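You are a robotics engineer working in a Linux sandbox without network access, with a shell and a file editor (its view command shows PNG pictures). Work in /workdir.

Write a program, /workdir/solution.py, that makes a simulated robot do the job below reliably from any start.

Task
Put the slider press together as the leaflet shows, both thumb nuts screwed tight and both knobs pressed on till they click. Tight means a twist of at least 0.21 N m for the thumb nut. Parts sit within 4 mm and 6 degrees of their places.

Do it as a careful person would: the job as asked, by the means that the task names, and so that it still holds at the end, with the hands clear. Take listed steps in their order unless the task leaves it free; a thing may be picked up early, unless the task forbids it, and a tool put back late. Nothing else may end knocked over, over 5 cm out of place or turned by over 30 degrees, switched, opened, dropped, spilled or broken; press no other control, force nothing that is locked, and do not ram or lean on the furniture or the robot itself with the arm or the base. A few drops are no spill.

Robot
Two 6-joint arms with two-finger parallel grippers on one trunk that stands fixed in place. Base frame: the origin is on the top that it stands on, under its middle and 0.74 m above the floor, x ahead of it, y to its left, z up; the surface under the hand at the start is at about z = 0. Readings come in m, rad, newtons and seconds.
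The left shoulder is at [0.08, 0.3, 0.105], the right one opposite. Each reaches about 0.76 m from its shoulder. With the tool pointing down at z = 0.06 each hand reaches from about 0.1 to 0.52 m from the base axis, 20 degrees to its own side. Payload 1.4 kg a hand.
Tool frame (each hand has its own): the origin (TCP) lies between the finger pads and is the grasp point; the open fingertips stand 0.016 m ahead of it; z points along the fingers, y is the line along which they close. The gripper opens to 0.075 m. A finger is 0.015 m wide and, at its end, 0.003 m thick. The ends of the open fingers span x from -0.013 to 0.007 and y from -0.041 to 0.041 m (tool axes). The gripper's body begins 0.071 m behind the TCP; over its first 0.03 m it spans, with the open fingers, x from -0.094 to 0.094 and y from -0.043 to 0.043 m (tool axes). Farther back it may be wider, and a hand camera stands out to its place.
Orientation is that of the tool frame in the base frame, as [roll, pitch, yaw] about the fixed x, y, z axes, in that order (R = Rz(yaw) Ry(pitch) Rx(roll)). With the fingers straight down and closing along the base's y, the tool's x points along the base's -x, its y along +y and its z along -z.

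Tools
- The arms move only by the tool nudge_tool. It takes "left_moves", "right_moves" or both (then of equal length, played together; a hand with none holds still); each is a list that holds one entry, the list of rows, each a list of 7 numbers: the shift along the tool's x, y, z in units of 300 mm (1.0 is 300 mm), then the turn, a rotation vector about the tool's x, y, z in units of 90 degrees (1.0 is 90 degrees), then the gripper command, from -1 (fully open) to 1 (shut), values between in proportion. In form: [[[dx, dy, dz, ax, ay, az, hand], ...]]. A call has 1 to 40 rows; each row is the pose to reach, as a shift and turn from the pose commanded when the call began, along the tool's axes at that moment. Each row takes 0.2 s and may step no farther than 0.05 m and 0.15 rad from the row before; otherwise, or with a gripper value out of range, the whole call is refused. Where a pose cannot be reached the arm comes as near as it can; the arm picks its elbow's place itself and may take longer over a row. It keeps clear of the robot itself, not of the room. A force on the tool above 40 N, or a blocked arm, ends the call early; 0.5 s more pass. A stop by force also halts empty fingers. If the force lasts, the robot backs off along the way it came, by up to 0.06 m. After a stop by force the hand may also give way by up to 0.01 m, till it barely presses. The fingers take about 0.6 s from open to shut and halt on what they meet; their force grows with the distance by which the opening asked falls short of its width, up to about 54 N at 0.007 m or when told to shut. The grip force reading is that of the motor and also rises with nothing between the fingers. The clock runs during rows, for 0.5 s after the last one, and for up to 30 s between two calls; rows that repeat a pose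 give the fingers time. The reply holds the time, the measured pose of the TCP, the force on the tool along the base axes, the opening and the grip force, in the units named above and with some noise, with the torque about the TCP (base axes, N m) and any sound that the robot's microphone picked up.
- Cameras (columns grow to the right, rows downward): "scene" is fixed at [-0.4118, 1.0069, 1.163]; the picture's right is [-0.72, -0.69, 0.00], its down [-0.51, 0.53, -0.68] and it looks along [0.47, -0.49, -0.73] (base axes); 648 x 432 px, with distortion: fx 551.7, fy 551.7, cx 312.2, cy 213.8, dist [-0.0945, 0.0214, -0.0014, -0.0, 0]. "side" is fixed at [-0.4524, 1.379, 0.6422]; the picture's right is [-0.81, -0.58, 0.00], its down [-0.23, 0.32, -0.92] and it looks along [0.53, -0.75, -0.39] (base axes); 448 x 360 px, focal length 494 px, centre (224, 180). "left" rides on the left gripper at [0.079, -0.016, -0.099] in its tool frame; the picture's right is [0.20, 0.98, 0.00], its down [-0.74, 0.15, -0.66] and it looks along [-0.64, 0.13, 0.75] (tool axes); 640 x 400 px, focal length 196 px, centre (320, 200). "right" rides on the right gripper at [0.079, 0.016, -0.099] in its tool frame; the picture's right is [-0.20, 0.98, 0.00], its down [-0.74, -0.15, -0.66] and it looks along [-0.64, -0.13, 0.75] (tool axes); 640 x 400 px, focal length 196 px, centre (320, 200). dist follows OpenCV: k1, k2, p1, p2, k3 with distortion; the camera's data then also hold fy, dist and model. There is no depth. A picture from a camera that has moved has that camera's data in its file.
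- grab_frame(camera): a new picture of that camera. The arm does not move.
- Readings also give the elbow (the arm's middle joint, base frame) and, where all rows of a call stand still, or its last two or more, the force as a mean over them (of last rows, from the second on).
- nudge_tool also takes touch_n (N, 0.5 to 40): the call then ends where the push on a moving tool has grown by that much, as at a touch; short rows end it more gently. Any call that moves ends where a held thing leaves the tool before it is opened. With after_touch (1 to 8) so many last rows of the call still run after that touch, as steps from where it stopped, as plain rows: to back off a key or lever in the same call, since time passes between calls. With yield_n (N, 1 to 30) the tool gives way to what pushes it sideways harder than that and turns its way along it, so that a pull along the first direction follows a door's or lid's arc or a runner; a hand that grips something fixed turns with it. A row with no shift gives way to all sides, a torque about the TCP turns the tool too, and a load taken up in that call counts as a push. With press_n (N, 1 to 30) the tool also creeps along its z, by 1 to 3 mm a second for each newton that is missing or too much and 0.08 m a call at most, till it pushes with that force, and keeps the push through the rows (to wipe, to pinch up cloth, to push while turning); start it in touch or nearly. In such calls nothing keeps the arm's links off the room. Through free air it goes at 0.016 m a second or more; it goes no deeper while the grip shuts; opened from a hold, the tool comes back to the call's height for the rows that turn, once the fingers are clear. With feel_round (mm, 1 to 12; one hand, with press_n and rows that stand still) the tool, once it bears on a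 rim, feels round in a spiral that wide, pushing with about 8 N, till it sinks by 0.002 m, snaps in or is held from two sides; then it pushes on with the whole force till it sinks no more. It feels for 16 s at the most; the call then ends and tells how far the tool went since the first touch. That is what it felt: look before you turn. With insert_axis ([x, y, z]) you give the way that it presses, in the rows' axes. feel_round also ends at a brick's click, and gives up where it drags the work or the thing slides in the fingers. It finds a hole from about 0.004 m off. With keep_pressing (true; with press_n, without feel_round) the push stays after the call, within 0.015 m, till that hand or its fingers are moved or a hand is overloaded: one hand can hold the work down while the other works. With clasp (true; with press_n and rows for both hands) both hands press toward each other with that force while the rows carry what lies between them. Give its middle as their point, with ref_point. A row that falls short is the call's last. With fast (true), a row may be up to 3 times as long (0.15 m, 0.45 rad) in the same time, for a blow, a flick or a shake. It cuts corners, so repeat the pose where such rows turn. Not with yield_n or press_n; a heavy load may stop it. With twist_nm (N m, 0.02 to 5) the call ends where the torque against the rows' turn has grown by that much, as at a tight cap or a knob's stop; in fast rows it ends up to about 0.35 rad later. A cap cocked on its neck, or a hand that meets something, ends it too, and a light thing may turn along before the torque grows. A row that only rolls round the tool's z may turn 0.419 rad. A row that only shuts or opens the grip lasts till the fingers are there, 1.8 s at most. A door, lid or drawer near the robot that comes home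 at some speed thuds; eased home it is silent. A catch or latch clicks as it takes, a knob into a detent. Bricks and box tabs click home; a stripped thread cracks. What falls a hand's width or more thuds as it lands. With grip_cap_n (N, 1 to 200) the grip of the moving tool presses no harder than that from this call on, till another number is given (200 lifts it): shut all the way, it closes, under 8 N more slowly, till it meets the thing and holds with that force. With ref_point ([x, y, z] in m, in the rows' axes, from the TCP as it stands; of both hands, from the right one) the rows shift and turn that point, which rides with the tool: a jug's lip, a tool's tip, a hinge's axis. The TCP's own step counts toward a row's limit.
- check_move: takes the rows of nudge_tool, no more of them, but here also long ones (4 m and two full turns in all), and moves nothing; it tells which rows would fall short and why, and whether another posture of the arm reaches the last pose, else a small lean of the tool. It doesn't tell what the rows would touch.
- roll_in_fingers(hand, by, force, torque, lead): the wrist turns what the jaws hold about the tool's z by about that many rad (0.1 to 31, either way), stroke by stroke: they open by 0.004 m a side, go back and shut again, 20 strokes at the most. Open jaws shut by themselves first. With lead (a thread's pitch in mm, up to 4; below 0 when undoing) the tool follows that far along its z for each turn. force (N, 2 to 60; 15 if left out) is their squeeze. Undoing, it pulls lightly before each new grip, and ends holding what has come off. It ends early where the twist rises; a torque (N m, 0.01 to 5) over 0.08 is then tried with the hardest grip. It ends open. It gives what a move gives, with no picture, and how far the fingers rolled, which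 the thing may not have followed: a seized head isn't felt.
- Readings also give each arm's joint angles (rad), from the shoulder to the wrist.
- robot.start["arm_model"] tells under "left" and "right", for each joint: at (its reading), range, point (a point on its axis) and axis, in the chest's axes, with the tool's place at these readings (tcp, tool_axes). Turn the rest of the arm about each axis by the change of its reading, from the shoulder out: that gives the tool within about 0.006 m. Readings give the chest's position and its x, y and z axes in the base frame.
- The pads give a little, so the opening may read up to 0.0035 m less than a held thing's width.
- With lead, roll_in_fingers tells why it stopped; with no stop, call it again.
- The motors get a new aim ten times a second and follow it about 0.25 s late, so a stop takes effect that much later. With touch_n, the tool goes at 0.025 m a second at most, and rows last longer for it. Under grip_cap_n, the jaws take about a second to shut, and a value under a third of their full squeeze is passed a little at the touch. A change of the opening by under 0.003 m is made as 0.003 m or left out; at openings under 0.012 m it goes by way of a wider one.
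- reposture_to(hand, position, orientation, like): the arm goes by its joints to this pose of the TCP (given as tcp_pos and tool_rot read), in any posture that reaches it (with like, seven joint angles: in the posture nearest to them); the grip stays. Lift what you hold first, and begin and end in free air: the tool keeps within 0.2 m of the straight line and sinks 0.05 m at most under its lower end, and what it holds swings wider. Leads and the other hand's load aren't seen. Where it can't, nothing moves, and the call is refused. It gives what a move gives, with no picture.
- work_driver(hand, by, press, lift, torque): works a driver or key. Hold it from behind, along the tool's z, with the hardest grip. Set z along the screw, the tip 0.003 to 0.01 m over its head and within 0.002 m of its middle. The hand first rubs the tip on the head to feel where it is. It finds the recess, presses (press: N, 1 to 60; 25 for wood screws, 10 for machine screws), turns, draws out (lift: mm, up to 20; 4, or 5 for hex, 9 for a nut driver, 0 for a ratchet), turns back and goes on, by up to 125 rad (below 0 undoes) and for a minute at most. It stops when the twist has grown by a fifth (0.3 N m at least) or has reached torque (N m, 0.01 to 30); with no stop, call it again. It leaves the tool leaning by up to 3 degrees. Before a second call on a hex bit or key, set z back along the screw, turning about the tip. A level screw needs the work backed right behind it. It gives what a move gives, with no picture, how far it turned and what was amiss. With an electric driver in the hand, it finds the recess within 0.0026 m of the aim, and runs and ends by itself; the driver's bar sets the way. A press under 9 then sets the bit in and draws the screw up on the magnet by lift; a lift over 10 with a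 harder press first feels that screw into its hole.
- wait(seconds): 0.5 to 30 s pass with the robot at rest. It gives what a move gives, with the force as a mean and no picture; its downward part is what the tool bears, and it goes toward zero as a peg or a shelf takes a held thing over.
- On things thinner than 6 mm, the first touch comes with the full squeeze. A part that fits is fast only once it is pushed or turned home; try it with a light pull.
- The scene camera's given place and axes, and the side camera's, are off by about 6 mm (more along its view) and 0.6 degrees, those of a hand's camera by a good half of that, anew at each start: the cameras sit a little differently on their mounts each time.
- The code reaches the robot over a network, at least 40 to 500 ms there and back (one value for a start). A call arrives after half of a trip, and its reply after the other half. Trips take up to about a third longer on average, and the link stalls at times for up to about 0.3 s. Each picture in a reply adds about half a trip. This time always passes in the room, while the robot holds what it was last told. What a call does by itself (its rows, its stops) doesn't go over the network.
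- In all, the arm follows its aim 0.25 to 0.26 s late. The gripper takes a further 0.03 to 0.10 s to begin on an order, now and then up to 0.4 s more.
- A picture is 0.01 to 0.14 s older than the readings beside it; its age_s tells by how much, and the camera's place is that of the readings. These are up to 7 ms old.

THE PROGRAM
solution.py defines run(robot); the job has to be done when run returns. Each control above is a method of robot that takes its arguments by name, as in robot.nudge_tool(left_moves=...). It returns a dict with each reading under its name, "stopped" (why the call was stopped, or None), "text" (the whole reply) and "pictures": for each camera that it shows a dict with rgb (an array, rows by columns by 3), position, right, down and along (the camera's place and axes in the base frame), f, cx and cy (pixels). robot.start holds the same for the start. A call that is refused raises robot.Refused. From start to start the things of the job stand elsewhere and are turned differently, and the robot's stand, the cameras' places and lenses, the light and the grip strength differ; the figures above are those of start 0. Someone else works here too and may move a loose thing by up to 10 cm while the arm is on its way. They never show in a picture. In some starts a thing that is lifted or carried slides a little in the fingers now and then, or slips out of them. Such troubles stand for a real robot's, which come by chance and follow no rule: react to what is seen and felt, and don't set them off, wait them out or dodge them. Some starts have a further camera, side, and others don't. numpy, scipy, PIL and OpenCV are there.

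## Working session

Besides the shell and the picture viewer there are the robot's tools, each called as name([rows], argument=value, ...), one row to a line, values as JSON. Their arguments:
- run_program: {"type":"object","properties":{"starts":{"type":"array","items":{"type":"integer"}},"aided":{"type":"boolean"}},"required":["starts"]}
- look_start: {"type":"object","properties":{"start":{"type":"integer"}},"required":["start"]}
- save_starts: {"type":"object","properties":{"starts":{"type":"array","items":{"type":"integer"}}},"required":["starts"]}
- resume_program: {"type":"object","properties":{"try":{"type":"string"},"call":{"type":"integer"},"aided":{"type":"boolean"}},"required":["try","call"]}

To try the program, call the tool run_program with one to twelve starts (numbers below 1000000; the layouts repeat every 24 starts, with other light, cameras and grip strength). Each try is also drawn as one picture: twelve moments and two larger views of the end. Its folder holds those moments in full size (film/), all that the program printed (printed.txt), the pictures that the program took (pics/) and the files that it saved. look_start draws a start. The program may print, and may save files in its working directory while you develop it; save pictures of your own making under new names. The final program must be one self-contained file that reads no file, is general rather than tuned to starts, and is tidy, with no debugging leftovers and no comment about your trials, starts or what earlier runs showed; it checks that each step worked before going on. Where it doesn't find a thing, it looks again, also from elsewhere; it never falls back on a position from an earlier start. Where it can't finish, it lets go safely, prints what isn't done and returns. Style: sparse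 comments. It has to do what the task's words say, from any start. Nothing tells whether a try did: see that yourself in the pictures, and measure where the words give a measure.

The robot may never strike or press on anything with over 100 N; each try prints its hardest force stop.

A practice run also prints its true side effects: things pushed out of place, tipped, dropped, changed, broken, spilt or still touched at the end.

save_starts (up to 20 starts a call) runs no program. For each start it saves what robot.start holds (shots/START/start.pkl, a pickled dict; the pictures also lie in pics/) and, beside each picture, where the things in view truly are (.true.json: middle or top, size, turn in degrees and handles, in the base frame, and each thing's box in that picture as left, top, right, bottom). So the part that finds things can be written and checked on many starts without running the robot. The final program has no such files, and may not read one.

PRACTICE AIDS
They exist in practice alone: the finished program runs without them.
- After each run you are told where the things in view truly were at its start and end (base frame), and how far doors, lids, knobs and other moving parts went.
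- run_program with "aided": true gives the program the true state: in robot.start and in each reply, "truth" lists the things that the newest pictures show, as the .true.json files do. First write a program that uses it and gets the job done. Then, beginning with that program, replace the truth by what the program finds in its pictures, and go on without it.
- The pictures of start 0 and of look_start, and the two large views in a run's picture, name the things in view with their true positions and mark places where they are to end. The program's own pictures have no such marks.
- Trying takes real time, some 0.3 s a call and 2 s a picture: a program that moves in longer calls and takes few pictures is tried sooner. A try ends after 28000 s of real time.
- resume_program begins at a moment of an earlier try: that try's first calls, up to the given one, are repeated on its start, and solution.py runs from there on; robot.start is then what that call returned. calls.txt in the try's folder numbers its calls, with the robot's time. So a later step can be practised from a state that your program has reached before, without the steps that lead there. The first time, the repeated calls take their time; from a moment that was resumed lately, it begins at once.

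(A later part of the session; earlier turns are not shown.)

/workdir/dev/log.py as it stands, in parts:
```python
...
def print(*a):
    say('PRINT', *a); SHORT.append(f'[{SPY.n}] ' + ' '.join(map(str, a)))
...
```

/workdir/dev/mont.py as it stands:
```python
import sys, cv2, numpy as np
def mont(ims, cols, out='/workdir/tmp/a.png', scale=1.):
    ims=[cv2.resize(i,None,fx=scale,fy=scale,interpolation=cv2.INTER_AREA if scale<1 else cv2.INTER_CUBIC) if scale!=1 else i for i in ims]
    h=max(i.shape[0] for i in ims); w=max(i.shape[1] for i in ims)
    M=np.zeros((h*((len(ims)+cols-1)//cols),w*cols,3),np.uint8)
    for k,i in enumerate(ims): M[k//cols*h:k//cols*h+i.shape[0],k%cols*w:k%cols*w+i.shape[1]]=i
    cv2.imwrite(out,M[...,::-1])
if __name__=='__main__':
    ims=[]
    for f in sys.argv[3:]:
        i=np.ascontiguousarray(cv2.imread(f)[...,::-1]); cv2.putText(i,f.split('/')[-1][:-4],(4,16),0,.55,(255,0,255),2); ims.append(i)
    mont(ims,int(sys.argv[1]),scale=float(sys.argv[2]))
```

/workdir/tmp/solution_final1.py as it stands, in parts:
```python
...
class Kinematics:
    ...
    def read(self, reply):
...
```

run_program(starts=[172,196,220,195,192,194,208,215], aided=true)

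```text
start 172: the program ran to its end; ended at 1939 s after 1021 calls; force stops 0; side effects: none; picture: runs/036_start172/film.png
truly, at the start (base frame, m): press bridge middle [0.223, 0.545, 0.013], turned -3.0 degrees; forming disc middle [0.478, 0.293, 0.006], turned 122.0 degrees; forming ring middle [0.596, 0.586, 0.021], turned -87.0 degrees; plunger middle [0.473, 0.191, 0.053], turned 14.0 degrees; guide bush middle [0.48, 0.479, 0.019], turned -107.0 degrees; forming disc middle [0.146, 0.369, 0.006], turned 129.0 degrees; forming ring middle [0.446, 0.547, 0.029], turned 17.0 degrees; plunger middle [0.334, -0.196, 0.061], turned -178.0 degrees; guide bush middle [0.411, 0.781, 0.011], turned -67.0 degrees; thumb nut middle [0.229, -0.168, 0.016], turned -137.0 degrees; press knob middle [0.423, -0.087, 0.025], turned -137.0 degrees; thumb nut middle [0.606, -0.143, 0.008], turned 79.0 degrees; press knob middle [0.419, 0.067, 0.017], turned 153.0 degrees; blue board middle [0.388, 0.565, 0.004], turned -90.0 degrees; blue board middle [0.306, -0.083, 0.004], turned -115.0 degrees; press base middle [0.358, 0.25, 0.065], turned -90.0 degrees
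truly, at the end (base frame, m): press bridge middle [0.358, 0.249, 0.109], turned -90.0 degrees; forming disc middle [0.358, 0.208, 0.031], turned 154.0 degrees; forming ring middle [0.358, 0.292, 0.04], turned -113.0 degrees; plunger middle [0.358, 0.208, 0.09], turned 12.0 degrees; guide bush middle [0.358, 0.208, 0.114], turned -155.0 degrees; forming disc middle [0.358, 0.292, 0.031], turned -42.0 degrees; forming ring middle [0.358, 0.208, 0.04], turned 105.0 degrees; plunger middle [0.357, 0.292, 0.09], turned -120.0 degrees; guide bush middle [0.357, 0.292, 0.114], turned -118.0 degrees; thumb nut middle [0.358, 0.143, 0.122], turned -120.0 degrees; press knob middle [0.357, 0.292, 0.146], turned -84.0 degrees; thumb nut middle [0.358, 0.357, 0.122], turned 172.0 degrees; press knob middle [0.358, 0.208, 0.146], turned 165.0 degrees; blue board middle [0.388, 0.565, 0.004], turned -90.0 degrees; ground round panel middle [0.258, -0.92, 0.034], turned -90.0 degrees; panel holder middle [0.258, -0.92, 0.008], turned -90.0 degrees
[191] left disc: the press is not where it was
[1021] The press is together.
calls 1021 t 1939 cpu 110 wall 2358 285 225

start 196: the program ran to its end; ended at 1732 s after 903 calls; force stops 0; side effects: none; picture: runs/036_start196/film.png
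truly, at the start (base frame, m): press bridge middle [0.223, 0.545, 0.013], turned -3.0 degrees; forming disc middle [0.478, 0.293, 0.006], turned 122.0 degrees; forming ring middle [0.596, 0.586, 0.021], turned -87.0 degrees; plunger middle [0.473, 0.191, 0.053], turned 14.0 degrees; guide bush middle [0.48, 0.479, 0.019], turned -107.0 degrees; forming disc middle [0.146, 0.369, 0.006], turned 129.0 degrees; forming ring middle [0.446, 0.547, 0.029], turned 17.0 degrees; plunger middle [0.334, -0.196, 0.061], turned -178.0 degrees; guide bush middle [0.411, 0.781, 0.011], turned -67.0 degrees; thumb nut middle [0.229, -0.168, 0.016], turned -137.0 degrees; press knob middle [0.423, -0.087, 0.025], turned -137.0 degrees; thumb nut middle [0.606, -0.143, 0.008], turned 79.0 degrees; press knob middle [0.419, 0.067, 0.017], turned 153.0 degrees; blue board middle [0.388, 0.565, 0.004], turned -90.0 degrees; blue board middle [0.306, -0.083, 0.004], turned -115.0 degrees; press base middle [0.358, 0.25, 0.065], turned -90.0 degrees
truly, at the end (base frame, m): press bridge middle [0.358, 0.249, 0.109], turned -90.0 degrees; forming disc middle [0.358, 0.208, 0.031], turned 144.0 degrees; forming ring middle [0.358, 0.292, 0.04], turned -115.0 degrees; plunger middle [0.358, 0.208, 0.09], turned 15.0 degrees; guide bush middle [0.358, 0.208, 0.114], turned -158.0 degrees; forming ring middle [0.358, 0.208, 0.04], turned 115.0 degrees; plunger middle [0.357, 0.292, 0.09], turned -116.0 degrees; guide bush middle [0.357, 0.292, 0.114], turned -135.0 degrees; thumb nut middle [0.358, 0.143, 0.122], turned -120.0 degrees; press knob middle [0.357, 0.292, 0.146], turned -86.0 degrees; thumb nut middle [0.358, 0.357, 0.122], turned 166.0 degrees; press knob middle [0.358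, 0.208, 0.146], turned 154.0 degrees; blue board middle [0.388, 0.565, 0.004], turned -90.0 degrees; ground round panel middle [0.258, -0.92, 0.034], turned -90.0 degrees; panel holder middle [0.258, -0.92, 0.008], turned -90.0 degrees; ground chuck panel middle [0.343, -0.92, 0.034], turned -90.0 degrees
[70] right disc: a disc is not where it was
[156] right ring: a ring slipped out of the fingers
[317] bridge: a bridge slipped out of the fingers
[903] The press is together.
calls 903 t 1732 cpu 67 wall 2029 256 195

start 220: the program ran to its end; ended at 1951 s after 820 calls; force stops 0; side effects: none; picture: runs/036_start220/film.png
truly, at the start (base frame, m): press bridge middle [0.223, 0.545, 0.013], turned -3.0 degrees; forming disc middle [0.478, 0.293, 0.006], turned 122.0 degrees; forming ring middle [0.596, 0.586, 0.021], turned -87.0 degrees; plunger middle [0.473, 0.191, 0.053], turned 14.0 degrees; guide bush middle [0.48, 0.479, 0.019], turned -107.0 degrees; forming disc middle [0.146, 0.369, 0.006], turned 129.0 degrees; forming ring middle [0.446, 0.547, 0.029], turned 17.0 degrees; plunger middle [0.334, -0.196, 0.061], turned -178.0 degrees; guide bush middle [0.411, 0.781, 0.011], turned -67.0 degrees; thumb nut middle [0.229, -0.168, 0.016], turned -137.0 degrees; press knob middle [0.423, -0.087, 0.025], turned -137.0 degrees; thumb nut middle [0.606, -0.143, 0.008], turned 79.0 degrees; press knob middle [0.419, 0.067, 0.017], turned 153.0 degrees; blue board middle [0.388, 0.565, 0.004], turned -90.0 degrees; blue board middle [0.306, -0.083, 0.004], turned -115.0 degrees; press base middle [0.358, 0.25, 0.065], turned -90.0 degrees
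truly, at the end (base frame, m): press bridge middle [0.358, 0.25, 0.109], turned -90.0 degrees; forming disc middle [0.358, 0.208, 0.031], turned 153.0 degrees; forming ring middle [0.358, 0.293, 0.04], turned -113.0 degrees; plunger middle [0.358, 0.209, 0.09], turned 16.0 degrees; guide bush middle [0.358, 0.208, 0.114], turned -145.0 degrees; forming disc middle [0.358, 0.292, 0.031], turned 18.0 degrees; forming ring middle [0.358, 0.208, 0.04], turned 117.0 degrees; plunger middle [0.358, 0.293, 0.09], turned -120.0 degrees; guide bush middle [0.358, 0.292, 0.114], turned -128.0 degrees; thumb nut middle [0.358, 0.143, 0.122], turned -113.0 degrees; press knob middle [0.358, 0.293, 0.146], turned -94.0 degrees; thumb nut middle [0.358, 0.357, 0.122], turned 171.0 degrees; press knob middle [0.358, 0.209, 0.146], turned 155.0 degrees; blue board middle [0.388, 0.565, 0.004], turned -90.0 degrees; ground round panel middle [0.258, -0.92, 0.034], turned -90.0 degrees; panel holder middle [0.258, -0.92, 0.008], turned -90.0 degrees
[93] left disc: a disc is not where it was
[820] The press is together.
calls 820 t 1950 cpu 64 wall 2260 254 193

start 195: the program ran to its end; ended at 1986 s after 878 calls; force stops 0; side effects: none; picture: runs/036_start195/film.png
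truly, at the start (base frame, m): press bridge middle [0.328, 0.487, 0.006], turned 9.0 degrees; forming disc middle [0.506, 0.01, 0.006], turned 50.0 degrees; forming ring middle [0.219, 0.064, 0.021], turned -104.0 degrees; plunger middle [0.453, -0.355, 0.061], turned -4.0 degrees; guide bush middle [0.45, 0.206, 0.019], turned 170.0 degrees; forming disc middle [0.63, 0.307, 0.006], turned 169.0 degrees; forming ring middle [0.266, 0.259, 0.029], turned -68.0 degrees; plunger middle [0.595, -0.39, 0.053], turned 19.0 degrees; guide bush middle [0.469, 0.421, 0.012], turned -171.0 degrees; thumb nut middle [0.182, -0.168, 0.008], turned -52.0 degrees; press knob middle [0.199, -0.382, 0.017], turned 162.0 degrees; thumb nut middle [0.161, -0.029, 0.008], turned -16.0 degrees; press knob middle [0.106, -0.115, 0.017], turned 57.0 degrees; blue board middle [0.388, 0.265, 0.004], turned -90.0 degrees; blue board middle [0.397, -0.369, 0.004], turned -90.0 degrees; press base middle [0.358, -0.05, 0.065], turned -90.0 degrees
truly, at the end (base frame, m): press bridge middle [0.357, -0.051, 0.109], turned -90.0 degrees; forming ring middle [0.358, -0.092, 0.04], turned -130.0 degrees; plunger middle [0.357, -0.008, 0.09], turned 47.0 degrees; guide bush middle [0.357, -0.008, 0.114], turned 145.0 degrees; forming disc middle [0.357, -0.092, 0.031], turned 107.0 degrees; forming ring middle [0.357, -0.008, 0.04], turned -103.0 degrees; plunger middle [0.357, -0.093, 0.09], turned 62.0 degrees; guide bush middle [0.358, -0.093, 0.114], turned 72.0 degrees; thumb nut middle [0.358, -0.157, 0.122], turned -69.0 degrees; press knob middle [0.357, -0.093, 0.146], turned -74.0 degrees; thumb nut middle [0.358, 0.057, 0.122], turned -5.0 degrees; press knob middle [0.357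, -0.008, 0.146], turned 42.0 degrees; blue board middle [0.397, -0.369, 0.004], turned -90.0 degrees
[314] left thumb nut: a thumb nut is not where it was
[878] The press is together.
calls 878 t 1986 cpu 91 wall 2320 252 189

start 192: the program ran to its end; ended at 1774 s after 849 calls; force stops 0; side effects: none; picture: runs/036_start192/film.png
truly, at the start (base frame, m): press bridge middle [0.512, 0.677, 0.014], turned 73.0 degrees; forming disc middle [0.241, 0.324, 0.006], turned -114.0 degrees; forming ring middle [0.384, 0.46, 0.029], turned -108.0 degrees; plunger middle [0.178, 0.038, 0.058], turned 89.0 degrees; guide bush middle [0.142, 0.517, 0.011], turned 95.0 degrees; forming disc middle [0.216, 0.155, 0.006], turned -54.0 degrees; forming ring middle [0.285, 0.783, 0.021], turned -30.0 degrees; plunger middle [0.321, 0.01, 0.061], turned 113.0 degrees; guide bush middle [0.289, 0.446, 0.019], turned 27.0 degrees; thumb nut middle [0.286, -0.232, 0.016], turned 91.0 degrees; press knob middle [0.472, 0.321, 0.017], turned 44.0 degrees; thumb nut middle [0.413, -0.235, 0.016], turned 124.0 degrees; press knob middle [0.122, -0.2, 0.017], turned 108.0 degrees; press base middle [0.358, 0.25, 0.065], turned -90.0 degrees; blue board middle [0.313, -0.108, 0.004], turned -86.0 degrees; leaflet middle [0.658, 0.232, 0.133], turned -86.0 degrees
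truly, at the end (base frame, m): press bridge middle [0.358, 0.251, 0.109], turned -90.0 degrees; forming disc middle [0.358, 0.208, 0.031], turned -104.0 degrees; forming ring middle [0.358, 0.209, 0.04], turned -113.0 degrees; plunger middle [0.358, 0.293, 0.09], turned 173.0 degrees; guide bush middle [0.358, 0.293, 0.114], turned 18.0 degrees; forming ring middle [0.358, 0.292, 0.04], turned 86.0 degrees; plunger middle [0.358, 0.209, 0.09], turned 152.0 degrees; guide bush middle [0.358, 0.209, 0.114], turned -20.0 degrees; thumb nut middle [0.358, 0.143, 0.122], turned 105.0 degrees; press knob middle [0.358, 0.209, 0.146], turned -17.0 degrees; thumb nut middle [0.358, 0.357, 0.122], turned 178.0 degrees; press knob middle [0.358, 0.293, 0.146], turned 136.0 degrees; blue board middle [0.388, 0.565, 0.004], turned -90.0 degrees; ground round panel middle [0.258, -0.92, 0.034], turned -90.0 degrees; panel holder middle [0.258, -0.92, 0.008], turned -90.0 degrees; ground chuck panel middle [0.343, -0.92, 0.034], turned -90.0 degrees
[291] right thumb nut: a thumb nut is not where it was
[849] The press is together.
calls 849 t 1774 cpu 112 wall 2230 272 212

start 194: the program ran to its end; ended at 1961 s after 880 calls; force stops 0; side effects: none; picture: runs/036_start194/film.png
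truly, at the start (base frame, m): press bridge middle [0.493, 0.615, 0.014], turned -90.0 degrees; forming disc middle [0.228, 0.226, 0.006], turned -65.0 degrees; forming ring middle [0.174, 0.373, 0.021], turned 81.0 degrees; plunger middle [0.474, 0.085, 0.061], turned -105.0 degrees; guide bush middle [0.368, 0.468, 0.012], turned -164.0 degrees; forming disc middle [0.22, 0.722, 0.006], turned 158.0 degrees; forming ring middle [0.567, 0.619, 0.021], turned 81.0 degrees; plunger middle [0.554, 0.001, 0.057], turned 70.0 degrees; guide bush middle [0.342, 0.609, 0.019], turned 39.0 degrees; thumb nut middle [0.099, 0.064, 0.008], turned -174.0 degrees; press knob middle [0.335, -0.084, 0.025], turned 75.0 degrees; thumb nut middle [0.41, -0.081, 0.016], turned -145.0 degrees; press knob middle [0.401, 0.147, 0.02], turned -175.0 degrees; blue board middle [0.388, 0.615, 0.004], turned -90.0 degrees; blue board middle [0.388, -0.015, 0.004], turned -90.0 degrees; press base middle [0.358, 0.3, 0.065], turned -90.0 degrees
truly, at the end (base frame, m): press bridge middle [0.359, 0.3, 0.109], turned -90.0 degrees; forming disc middle [0.358, 0.258, 0.031], turned -56.0 degrees; forming ring middle [0.358, 0.258, 0.04], turned 48.0 degrees; plunger middle [0.359, 0.258, 0.09], turned -88.0 degrees; guide bush middle [0.358, 0.342, 0.114], turned -64.0 degrees; forming disc middle [0.358, 0.342, 0.031], turned -34.0 degrees; forming ring middle [0.358, 0.342, 0.04], turned 59.0 degrees; plunger middle [0.358, 0.342, 0.09], turned 105.0 degrees; guide bush middle [0.359, 0.258, 0.114], turned -18.0 degrees; thumb nut middle [0.358, 0.193, 0.122], turned -136.0 degrees; press knob middle [0.359, 0.258, 0.146], turned 122.0 degrees; thumb nut middle [0.358, 0.407, 0.122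], turned -95.0 degrees; press knob middle [0.358, 0.342, 0.146], turned 31.0 degrees; ground round panel middle [0.258, -0.87, 0.034], turned -90.0 degrees; panel holder middle [0.258, -0.87, 0.008], turned -90.0 degrees; blue board middle [0.388, 0.615, 0.004], turned -90.0 degrees
[97] right disc: a disc is not where it was
[192] left ring: a ring is not where it was
[356] bridge: a bridge slipped out of the fingers
[880] The press is together.
calls 880 t 1961 cpu 153 wall 2398 279 218

start 208: the program ran to its end; ended at 2508 s after 1139 calls; force stops 0; side effects: none; picture: runs/036_start208/film.png
truly, at the start (base frame, m): press bridge middle [0.501, 0.406, 0.014], turned -173.0 degrees; forming disc middle [0.612, 0.279, 0.006], turned -152.0 degrees; forming ring middle [0.167, -0.038, 0.021], turned -7.0 degrees; plunger middle [0.445, -0.352, 0.061], turned 6.0 degrees; guide bush middle [0.486, 0.128, 0.011], turned -13.0 degrees; forming disc middle [0.246, -0.002, 0.006], turned 0.0 degrees; forming ring middle [0.146, 0.114, 0.021], turned -79.0 degrees; plunger middle [0.264, -0.456, 0.061], turned 5.0 degrees; guide bush middle [0.255, 0.484, 0.011], turned -102.0 degrees; thumb nut middle [0.243, -0.164, 0.008], turned 129.0 degrees; press knob middle [0.613, -0.341, 0.017], turned 67.0 degrees; thumb nut middle [0.146, -0.275, 0.008], turned -36.0 degrees; press knob middle [0.362, -0.206, 0.016], turned -66.0 degrees; blue board middle [0.393, 0.304, 0.004], turned -90.0 degrees; blue board middle [0.388, -0.365, 0.004], turned -90.0 degrees; press base middle [0.358, -0.05, 0.065], turned -90.0 degrees
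truly, at the end (base frame, m): press bridge middle [0.358, -0.051, 0.109], turned 90.0 degrees; forming disc middle [0.358, -0.092, 0.031], turned 144.0 degrees; forming ring middle [0.358, -0.009, 0.04], turned 24.0 degrees; plunger middle [0.358, -0.093, 0.09], turned 51.0 degrees; guide bush middle [0.358, -0.009, 0.114], turned -37.0 degrees; forming disc middle [0.357, -0.008, 0.031], turned -87.0 degrees; forming ring middle [0.358, -0.092, 0.04], turned -68.0 degrees; plunger middle [0.358, -0.009, 0.09], turned 75.0 degrees; guide bush middle [0.358, -0.093, 0.115], turned 77.0 degrees; thumb nut middle [0.358, 0.057, 0.122], turned 152.0 degrees; press knob middle [0.358, -0.009, 0.146], turned 114.0 degrees; thumb nut middle [0.358, -0.157, 0.122], turned 109.0 degrees; press knob middle [0.358, -0.093, 0.146], turned -131.0 degrees; blue board middle [0.388, -0.365, 0.004], turned -90.0 degrees
[386] left thumb nut: a thumb nut is not where it was
[850] left bush: a bush was missed by the fingers
[1139] The press is together.
calls 1139 t 2508 cpu 298 wall 2873 326 227

start 215: the program ran to its end; ended at 1662 s after 745 calls; force stops 0; side effects: none; picture: runs/036_start215/film.png
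truly, at the start (base frame, m): press bridge middle [0.497, 0.671, 0.014], turned -109.0 degrees; forming disc middle [0.218, 0.37, 0.006], turned 105.0 degrees; forming ring middle [0.116, 0.482, 0.021], turned 101.0 degrees; plunger middle [0.244, -0.123, 0.061], turned 15.0 degrees; guide bush middle [0.293, 0.518, 0.019], turned -91.0 degrees; forming disc middle [0.219, 0.233, 0.006], turned -78.0 degrees; forming ring middle [0.35, 0.587, 0.029], turned -19.0 degrees; plunger middle [0.237, 0.017, 0.061], turned -162.0 degrees; guide bush middle [0.288, 0.732, 0.011], turned 2.0 degrees; press knob middle [0.329, -0.124, 0.025], turned 137.0 degrees; thumb nut middle [0.207, -0.069, 0.016], turned 103.0 degrees; press knob middle [0.551, -0.076, 0.017], turned 110.0 degrees; press base middle [0.358, 0.25, 0.065], turned -90.0 degrees; leaflet middle [0.616, 0.197, 0.133], turned -88.0 degrees; blue board middle [0.322, -0.068, 0.004], turned -75.0 degrees; blue board middle [0.388, 0.565, 0.004], turned -90.0 degrees
truly, at the end (base frame, m): press bridge middle [0.358, 0.25, 0.109], turned 90.0 degrees; forming disc middle [0.358, 0.208, 0.031], turned 103.0 degrees; forming ring middle [0.358, 0.208, 0.04], turned 53.0 degrees; plunger middle [0.358, 0.292, 0.09], turned 77.0 degrees; guide bush middle [0.358, 0.208, 0.114], turned -154.0 degrees; forming disc middle [0.358, 0.292, 0.031], turned -80.0 degrees; forming ring middle [0.358, 0.292, 0.04], turned -16.0 degrees; plunger middle [0.358, 0.208, 0.09], turned -112.0 degrees; guide bush middle [0.358, 0.292, 0.114], turned -54.0 degrees; thumb nut middle [0.358, 0.357, 0.122], turned 40.0 degrees; press knob middle [0.358, 0.208, 0.146], turned 173.0 degrees; thumb nut middle [0.358, 0.143,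 0.122], turned 126.0 degrees; press knob middle [0.358, 0.292, 0.146], turned 152.0 degrees; blue board middle [0.388, 0.565, 0.004], turned -90.0 degrees; ground round panel middle [0.258, -0.92, 0.034], turned -90.0 degrees; panel holder middle [0.258, -0.92, 0.008], turned -90.0 degrees
[745] The press is together.
calls 745 t 1662 cpu 60 wall 2023 252 191
```

```bash
cd /workdir; awk '$1>=60 && $1<=275' runs/036_start172/log.txt | grep -v -E 'settle|held|part ' | cut -c1-165 | head -90
```

```text
  65    78   232  inspect thumb nut@[ 593.  -142.8    9.3]t0
  72   120   252   now thumb nut@[ 218.7 -168.1   16.9]t0 1.05 true-est [-0.3  0.4  0.9] t0
  72   120   252   missing ['thumb nut']
  72   120   252  missing ['thumb nut']
  72   120   252 (survey cpu 65)
  72   120   252 survey
 133   200   295  still bush True [0.68] [-1.1  0.7  0.1  0.  -0.1 -0. ] true-est [ 0.2 -0.4  0.3] t0
 133   200   295  still disc True [0.79] [-0.4  0.6  0.   0.  -0.   0. ] true-est [0.2 0.5 0.3] t0
 133   200   295  still disc True [0.75] [-0.5 -0.2 -0.1 -0.1 -0.   0.1] true-est [ 0.5 -0.3  0.6] t0
 133   200   295  still thumb nut True [0.67] [0.4 0.4 0.  0.  0.  0. ] true-est [-0.1  0.3  0.9] t0
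 133   200   295  still plunger True [0.76] [ 0.4  0.5  0.4 -0.1 -0.1  0. ] true-est [ 0.3  0.4 -1.3] t0
 133   200   295  still knob True [0.62] [ 0.4  0.4 -0.5 -0.  -0.1  0. ] true-est [0.1 0.1 1.5] t0
 133   200   295  still knob True [0.58] [ 0.7  1.  -0.3  0.  -0.1 -0. ] true-est [0.8 0.7 1.1] t0
 133   200   296  still ring True [0.53] [-0.4  1.  -0.1 -0.1  0.1  0.1] true-est [-1.2 -0.5  0.2] t0
 133   200   296  still plunger True [0.66] [ 0.   0.6 -0.1  0.  -0.  -0. ] true-est [-0.8  0.4 -0.7] t0
 133   200   296  still ring True [0.54] [-1.2  0.5  0.2  0.   0.1  0. ] true-est [-0.2 -0.5 -0. ] t0
 133   200   296  still bush True [0.64] [-3.1  0.7 -0.2 -0.  -0.   0. ] true-est [1.4 0.2 0.6] t0
 133   200   302  missing []
 133   200   302 === advance right disc
 133   200   303 move left disc@[466.7 293.3   5.7]t0 cost 0.3 steep 0 at [0.  0.  8.5] open 0.067 cpu 1
 133   200   303 close_on left disc@[466.7 293.3   5.7]t0 cost 0.3 steep 0 at [0.  0.  8.5] open 0.067
 136   215   310  still disc True [0.82] [-1.2  0.8 -0.   0.  -0.   0. ] true-est [1.  0.3 0.4] t0
 138   217   312  still disc True [0.82] [-1.7  0.5 -0.9  0.  -0.  -0. ] true-est [ 2.7 -0.2  1.2] t0
 144   233   320  grip 0 -> 50.3 51.9
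 146   234   321 insert left right disc
 148   237   324  press [0.91] [-2.1 -0.4  0.8  0.5  0.1 -0. ]
 148   237   324  SIGHT [  3.9 -37.6 148.4] tilt [0.1 0.8] true-est [ 0.1 -0.5  0.6] t1 F [6.1, -1.1, 1.8]
 150   240   327  press [0.79] [-2.9 -0.3  0.8  0.5  0.2  0.1]
 150   240   327  SIGHT [  2.3 -41.   59.8] tilt [-0.1  0.6] true-est [ 0.7 -1.   0.2] t1 F [2.7, 0.0, 0.2]
 153   247   334  press [0.78] [-3.7  0.3  1.   0.6  0.4  0.1]
 153   247   334  SIGHT [  0.7 -42.3  32.8] tilt [-0.8 -0.1] true-est [ 0.4 -0.6  0.2] t1 F [-0.8, 0.0, -0.5]
 155   251   338  press [0.49] [-2.9  0.3  0.3  0.4  0.4  0.8]
 155   251   338  SIGHT [ -2.7 -42.6  26. ] tilt [0.1 0.3] true-est [2.7 0.6 0. ] t1 F [-3.6, 0.8, 0.7]
 156   252   339  leave left disc@[343.  209.1  32.3]t1 right disc
 157   253   340   grip 59 -> 59.2 0.1
 159   254   341   press [0.56] [-3.4  0.2  0.4  0.9  0.4  0.7]
 159   254   341   LOCATE [0.56, 0.61, 0.92, 0.91] [ -2.3 -42.8  27.6] tilt [-0.4  0.1] true-est [ 2.3  0.8 -2.6] t0
 164   265   347   press [0.83] [-1.4  2.2 -0.2 -0.1  0.4 -0.4]
 164   265   347   press [0.9] [ 0.  -1.  -0.7  0.3  0.2  0.1]
 164   265   347   LOCATE [0.9, 0.71, 0.73, 0.69] [ -0.5 -42.2  25.4] tilt [-1.   0.1] true-est [ 0.6  0.2 -0.4] t0
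 164   265   347 === advance right disc
 164   265   347 === advance left disc
 164   265   347 move left disc@[134.2 369.8   5.5]t0 cost 2.2 steep 23 at [ 0.   0.  10.5] open 0.067 cpu 0
 164   265   347 close_on left disc@[134.2 369.8   5.5]t0 cost 2.2 steep 23 at [ 0.   0.  10.5] open 0.067
 166   268   350  still disc True [0.27, 0.31, 0.37, 0.11, 0.77] [-3.8 -4.5  0.2  0.   0.  -0. ] true-est [3.8 4.  0.3] t0
 170   278   355  grip 0 -> 50.3 52.0
 172   280   357 insert left left disc
 175   288   366  press [0.96] [-3.3  1.8  0.9  0.   0.4 -0.1]
 175   288   366  SIGHT [ 10.   13.  124.8] tilt [-12.4   1.9] true-est [0.3 0.8 2.4] t11 F [5.3, -3.3, 2.1]
 177   291   369  press [0.46] [-4.1  0.7  1.1  0.2  0.6 -0.6]
 177   291   369  SIGHT [ 6.  36.9 63. ] tilt [-2.   1.2] true-est [ 1.3 -0.1  2. ] t3 F [-1.1, -0.2, 1.1]
 181   302   379  press [0.3] [-0.4  0.5  1.6  0.2  0.2 -0.4]
 181   302   379  SIGHT [-3.2 42.1 33.6] tilt [ 1.1 -0.7] true-est [ 5.1 -0.1  1.4] t5 F [0.0, 0.5, 0.5]
 184   306   383  press [0.28] [ 0.1  0.5  1.9  0.3  0.  -0.3]
 184   306   383  SIGHT [ 0.2 40.8 32.6] tilt [-0.1  0.5] true-est [ 4.8 -0.9  1.4] t4 F [-0.5, 0.5, -0.9]
 189   317   393  press [0.3] [-0.2  1.   1.8  0.2  0.1 -0.3]
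 189   317   393  SIGHT [ 0.8 41.  34.5] tilt [-0.3 -0.2] true-est [ 5.3 -0.   1.5] t4 F [0.4, -0.1, -0.7]
 191   321   398 PRINT left disc: the press is not where it was
 191   321   398 recover Astray('the press is not where it was') left disc
 192   322   400  put_down left 
 197   334   411   grip 66 -> 66.3 0.1
 198   335   412  survey
 257   409   460   still bush True [0.71] [-0.7  0.6  0.2  0.1 -0.1  0. ] true-est [ 0.2 -0.4  0.2] t0
 257   409   460   still disc True [0.76] [ 1.9 -3.8 -0.1 -0.1 -0.   0. ] true-est [0.8 0.5 0.1] t0
 257   409   460   still thumb nut True [0.73] [ 0.6  0.7 -0.   0.  -0.  -0. ] true-est [-0.2  0.1  0.9] t0
 257   409   460   still plunger True [0.78] [ 0.4  0.4  0.3 -0.3 -0.  -0. ] true-est [ 0.3  0.3 -1.3] t0
 257   409   460   still knob True [0.6] [ 0.5 -0.1 -0.6  0.  -0.1  0. ] true-est [0.2 0.6 1.6] t0
 257   409   460   still knob True [0.61] [ 1.1  0.6 -0.4 -0.  -0.1  0. ] true-est [0.5 1.  1.3] t0
 257   409   460   still ring True [0.5] [-0.2  1.2  0.1 -0.2  0.2 -0.3] true-est [-1. -1.  0.] t0
 257   409   460   still plunger True [0.69] [ 0.4  0.7 -0.3 -0.1  0.  -0.1] true-est [-1.   0.2 -0.5] t0
 257   409   460   still ring True [0.53] [-0.9  0.7  0.1 -0.1  0.  -0. ] true-est [ 0.  -0.9  0.1] t0
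 257   409   460   still bush True [0.66] [-1.3  0.5 -0.2  0.  -0.   0. ] true-est [0.2 0.3 0.6] t0
 257   409   460   still thumb nut True [0.66] [ 0.7 -0.8 -0.  -0.  -0.1  0. ] true-est [0.9 1.5 0.6] t0
 257   409   461   missing []
 257   409   461 === advance left disc
 257   409   461 move left disc@[260. -20.  14.]t0 cost 0.2 steep 0 at [0.  0.  8.5] open 0.067 cpu 1
 257   409   461 close_on left disc@[260. -20.  14.]t0 cost 0.2 steep 0 at [0.  0.  8.5] open 0.067
 261   420   467  still disc True [0.85] [ 0.1 -1.5  0.  -0.  -0.   0. ] true-est [ 2.6 -1.8 -0. ] t0
 263   422   468  still disc True [0.88] [-1.3  0.8 -0.6 -0.  -0.  -0. ] true-est [ 3.9 -2.6  0.5] t0
 270   441   477  grip 0 -> 50.0 51.9
 272   443   479 insert left left disc
 274   448   483  press [0.83] [-3.2  1.4  0.4 -0.1  0.2  0. ]
 274   448   483  SIGHT [  4.7  42.3 148.9] tilt [-0.1 -0.4] true-est [0.3 0.7 0.1] t1 F [3.3, -1.0, 1.8]
```

```bash
cd /workdir && cat dev/lib.py | head -60; python3 - <<'E'
import glob,re,numpy as np
for f in sorted(glob.glob('/workdir/runs/03[26]_*/log.txt')):
    v=[eval(m) for m in re.findall(r' press (\[[^\]]*\])',open(f).read())]
    mx=np.array([max(a) for a in v]); mean=np.array([np.mean(a) for a in v])
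    print(f[14:26],len(v),'max<.5:',(mx<.5).sum(),'mean<.5:',(mean<.5).sum(),'mean<.65:',(mean<.65).sum(),'median %.2f'%np.median(mean))
E
```

```text
import glob,pickle,sys,time,types
import numpy as np
np.set_printoptions(precision=2,suppress=True,linewidth=220)
src=''.join(open(f).read() for f in sorted(glob.glob('/workdir/src/[a-y]_*.py')))
open('/workdir/tmp/all.py','w').write(src)
sys.path.insert(0,'/workdir/tmp')
import all as S
from all import *
from mont import mont
import os
if os.path.exists('/workdir/tmp/a.png'): os.remove('/workdir/tmp/a.png')
def load_old(run):
    D=pickle.load(open(f'/workdir/runs/{run}/log.pkl','rb'))
    arms=[Kinematics(D['start'],h) for h in('left','right')]; views=[]
    for l in D['log']:
        a=arms[l['hand']=='right']; a.read(l['r']); views.append(View(a,l['pic']))
    for a in arms:
        c=a.camera_seat.copy(); seat_camera(a,[v for v in views if v.arm is a]); print('seat',1e3*(a.camera_seat-c)[:3,3])
    return D,arms,views

SHAPES={v.name:v for v in vars(S).values() if isinstance(v,(Round,Block))}
START0=pickle.load(open('/workdir/shots/0/start.pkl','rb'))
class Run:
    def __init__(s,name):
        s.dir=glob.glob(f'/workdir/runs/{name}*')[0]; s.L=pickle.load(open(s.dir+'/log.pkl','rb')); s.looks={l['n']:l for l in s.L['looks']}
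    def view(s,n,final=False):
        l=s.looks[n]; a=Kinematics(START0,l['arm']); k=[x for x in s.L['looks'] if x['arm']==l['arm']][-1] if final else l
        a.error=k['error'].copy(); a.camera_seat=k['seat']; a.j,a.swung,a.width=l['j'],l['swung'],l['width']
        f=sorted([f for f in glob.glob(s.dir+'/pics/*.png') if '/000_' not in f],key=lambda f:int(f.split('/')[-1].split('_')[0]))[sorted(s.looks).index(n)-len(s.looks)]
        raw=np.ascontiguousarray(cv2.imread(f)[...,::-1]); v=View(a,dict(rgb=raw,f=l['f'],cx=l['centre'][0]+.5,cy=l['centre'][1]+.5)); v.n=n; v.raw=raw; return v
    def things(s,n): return [Thing(SHAPES[a],T) for a,T,_ in s.looks[n]['things'] if a in SHAPES]
    def job(s,n):
        import io
        class Un(pickle.Unpickler):
            def persistent_load(_,i): return None if i in('spy','reply') else MAST if i=='MAST' else getattr(S,i[6:]) if i[:6]=='class ' else SHAPES[i]
        return Un(io.BytesIO(s.L['states'][n])).load()[0]
    def fits(s,n): return [f for f in s.L['fits'] if n in f['n']]
def crop(v,c,h,things=(),size=420,step=.002,gamma=1,hide=True):
    d=norm(c-v.eye); z=(c-v.eye)/d; x=unit(np.cross(z,v.C[:3,1])); y=np.cross(z,x); q=np.linspace(-h,h,size)
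    if np.abs(v.C[2,2])<.7 or v.eye[2]>0: x=unit(np.cross(z,UP)); y=np.cross(z,x)
    else: x=unit(np.cross(z,-UP)); y=np.cross(z,x)
    im=cv2.remap(v.raw,*v.project(c+q[None,:,None]*x+q[:,None,None]*y).astype(np.float32).transpose(2,0,1),cv2.INTER_CUBIC)
    im=(255*(im/255)**gamma).astype(np.uint8)
    for t in things:
        X,m=t.shape.outline(apply(inv(t.T),v.eye)); W=apply(t.T,X)
        if hide:
            ok=v.sees(W)
            for o in things:
                if o is not t: ok&=~o.hides(W,v.eye)
            W=W[ok]
        W=W-v.eye; W=W/(W@z)[:,None]*d
        for a,b in np.c_[W@x,W@y]/h*(size-1)/2+(size-1)/2:
            if abs(a)<3e3 and abs(b)<3e3: cv2.circle(im,(int(round(a)),int(round(b))),1,(0,255,0),-1)
    cv2.putText(im,str(getattr(v,'n','')),(4,16),0,.55,(255,0,255),2)
    return im
def show_fit(R,n,k,h=None,c=None,**kw):
    v=R.view(n); f=R.fits(n)[k]; v.C=f['C'][f['n'].index(n)]; th=[Thing(SHAPES[a],T) for a,_,T in f['things']]
    return crop(v,th[0].middle if c is None else apply(th[0].T,c),h or 1.3*max(th[0].shape.radius,th[0].shape.height/2),th,**kw)
TRUE = {'forming disc': DISC, 'forming ring': RING, 'plunger': PLUNGER, 'thumb nut': NUT, 'guide bush': BUSH, 'press knob': KNOB, 'press bridge': BRIDGE}
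def survey_data(run):
032_start169 95 max<.5: 0 mean<.5: 0 mean<.65: 8 median 0.80
032_start173 103 max<.5: 0 mean<.5: 0 mean<.65: 11 median 0.79
032_start174 89 max<.5: 0 mean<.5: 0 mean<.65: 3 median 0.84
032_start175 88 max<.5: 1 mean<.5: 1 mean<.65: 3 median 0.82
032_start176 89 max<.5: 4 mean<.5: 4 mean<.65: 13 median 0.79
032_start179 128 max<.5: 0 mean<.5: 0 mean<.65: 5 median 0.86
032_start180 96 max<.5: 0 mean<.5: 0 mean<.65: 5 median 0.82
032_start181 89 max<.5: 0 mean<.5: 0 mean<.65: 9 median 0.81
032_start182 109 max<.5: 0 mean<.5: 0 mean<.65: 4 median 0.81
032_start185 92 max<.5: 0 mean<.5: 0 mean<.65: 2 median 0.87
032_start187 94 max<.5: 4 mean<.5: 5 mean<.65: 8 median 0.83
032_start188 94 max<.5: 0 mean<.5: 0 mean<.65: 2 median 0.84
036_start172 102 max<.5: 6 mean<.5: 7 mean<.65: 19 median 0.77
036_start192 91 max<.5: 2 mean<.5: 2 mean<.65: 19 median 0.77
036_start194 94 max<.5: 0 mean<.5: 0 mean<.65: 13 median 0.79
036_start195 95 max<.5: 0 mean<.5: 0 mean<.65: 7 median 0.82
036_start196 97 max<.5: 0 mean<.5: 1 mean<.65: 12 median 0.81
036_start208 97 max<.5: 0 mean<.5: 0 mean<.65: 8 median 0.77
036_start215 89 max<.5: 0 mean<.5: 0 mean<.65: 10 median 0.83
036_start220 92 max<.5: 0 mean<.5: 1 mean<.65: 2 median 0.84
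```

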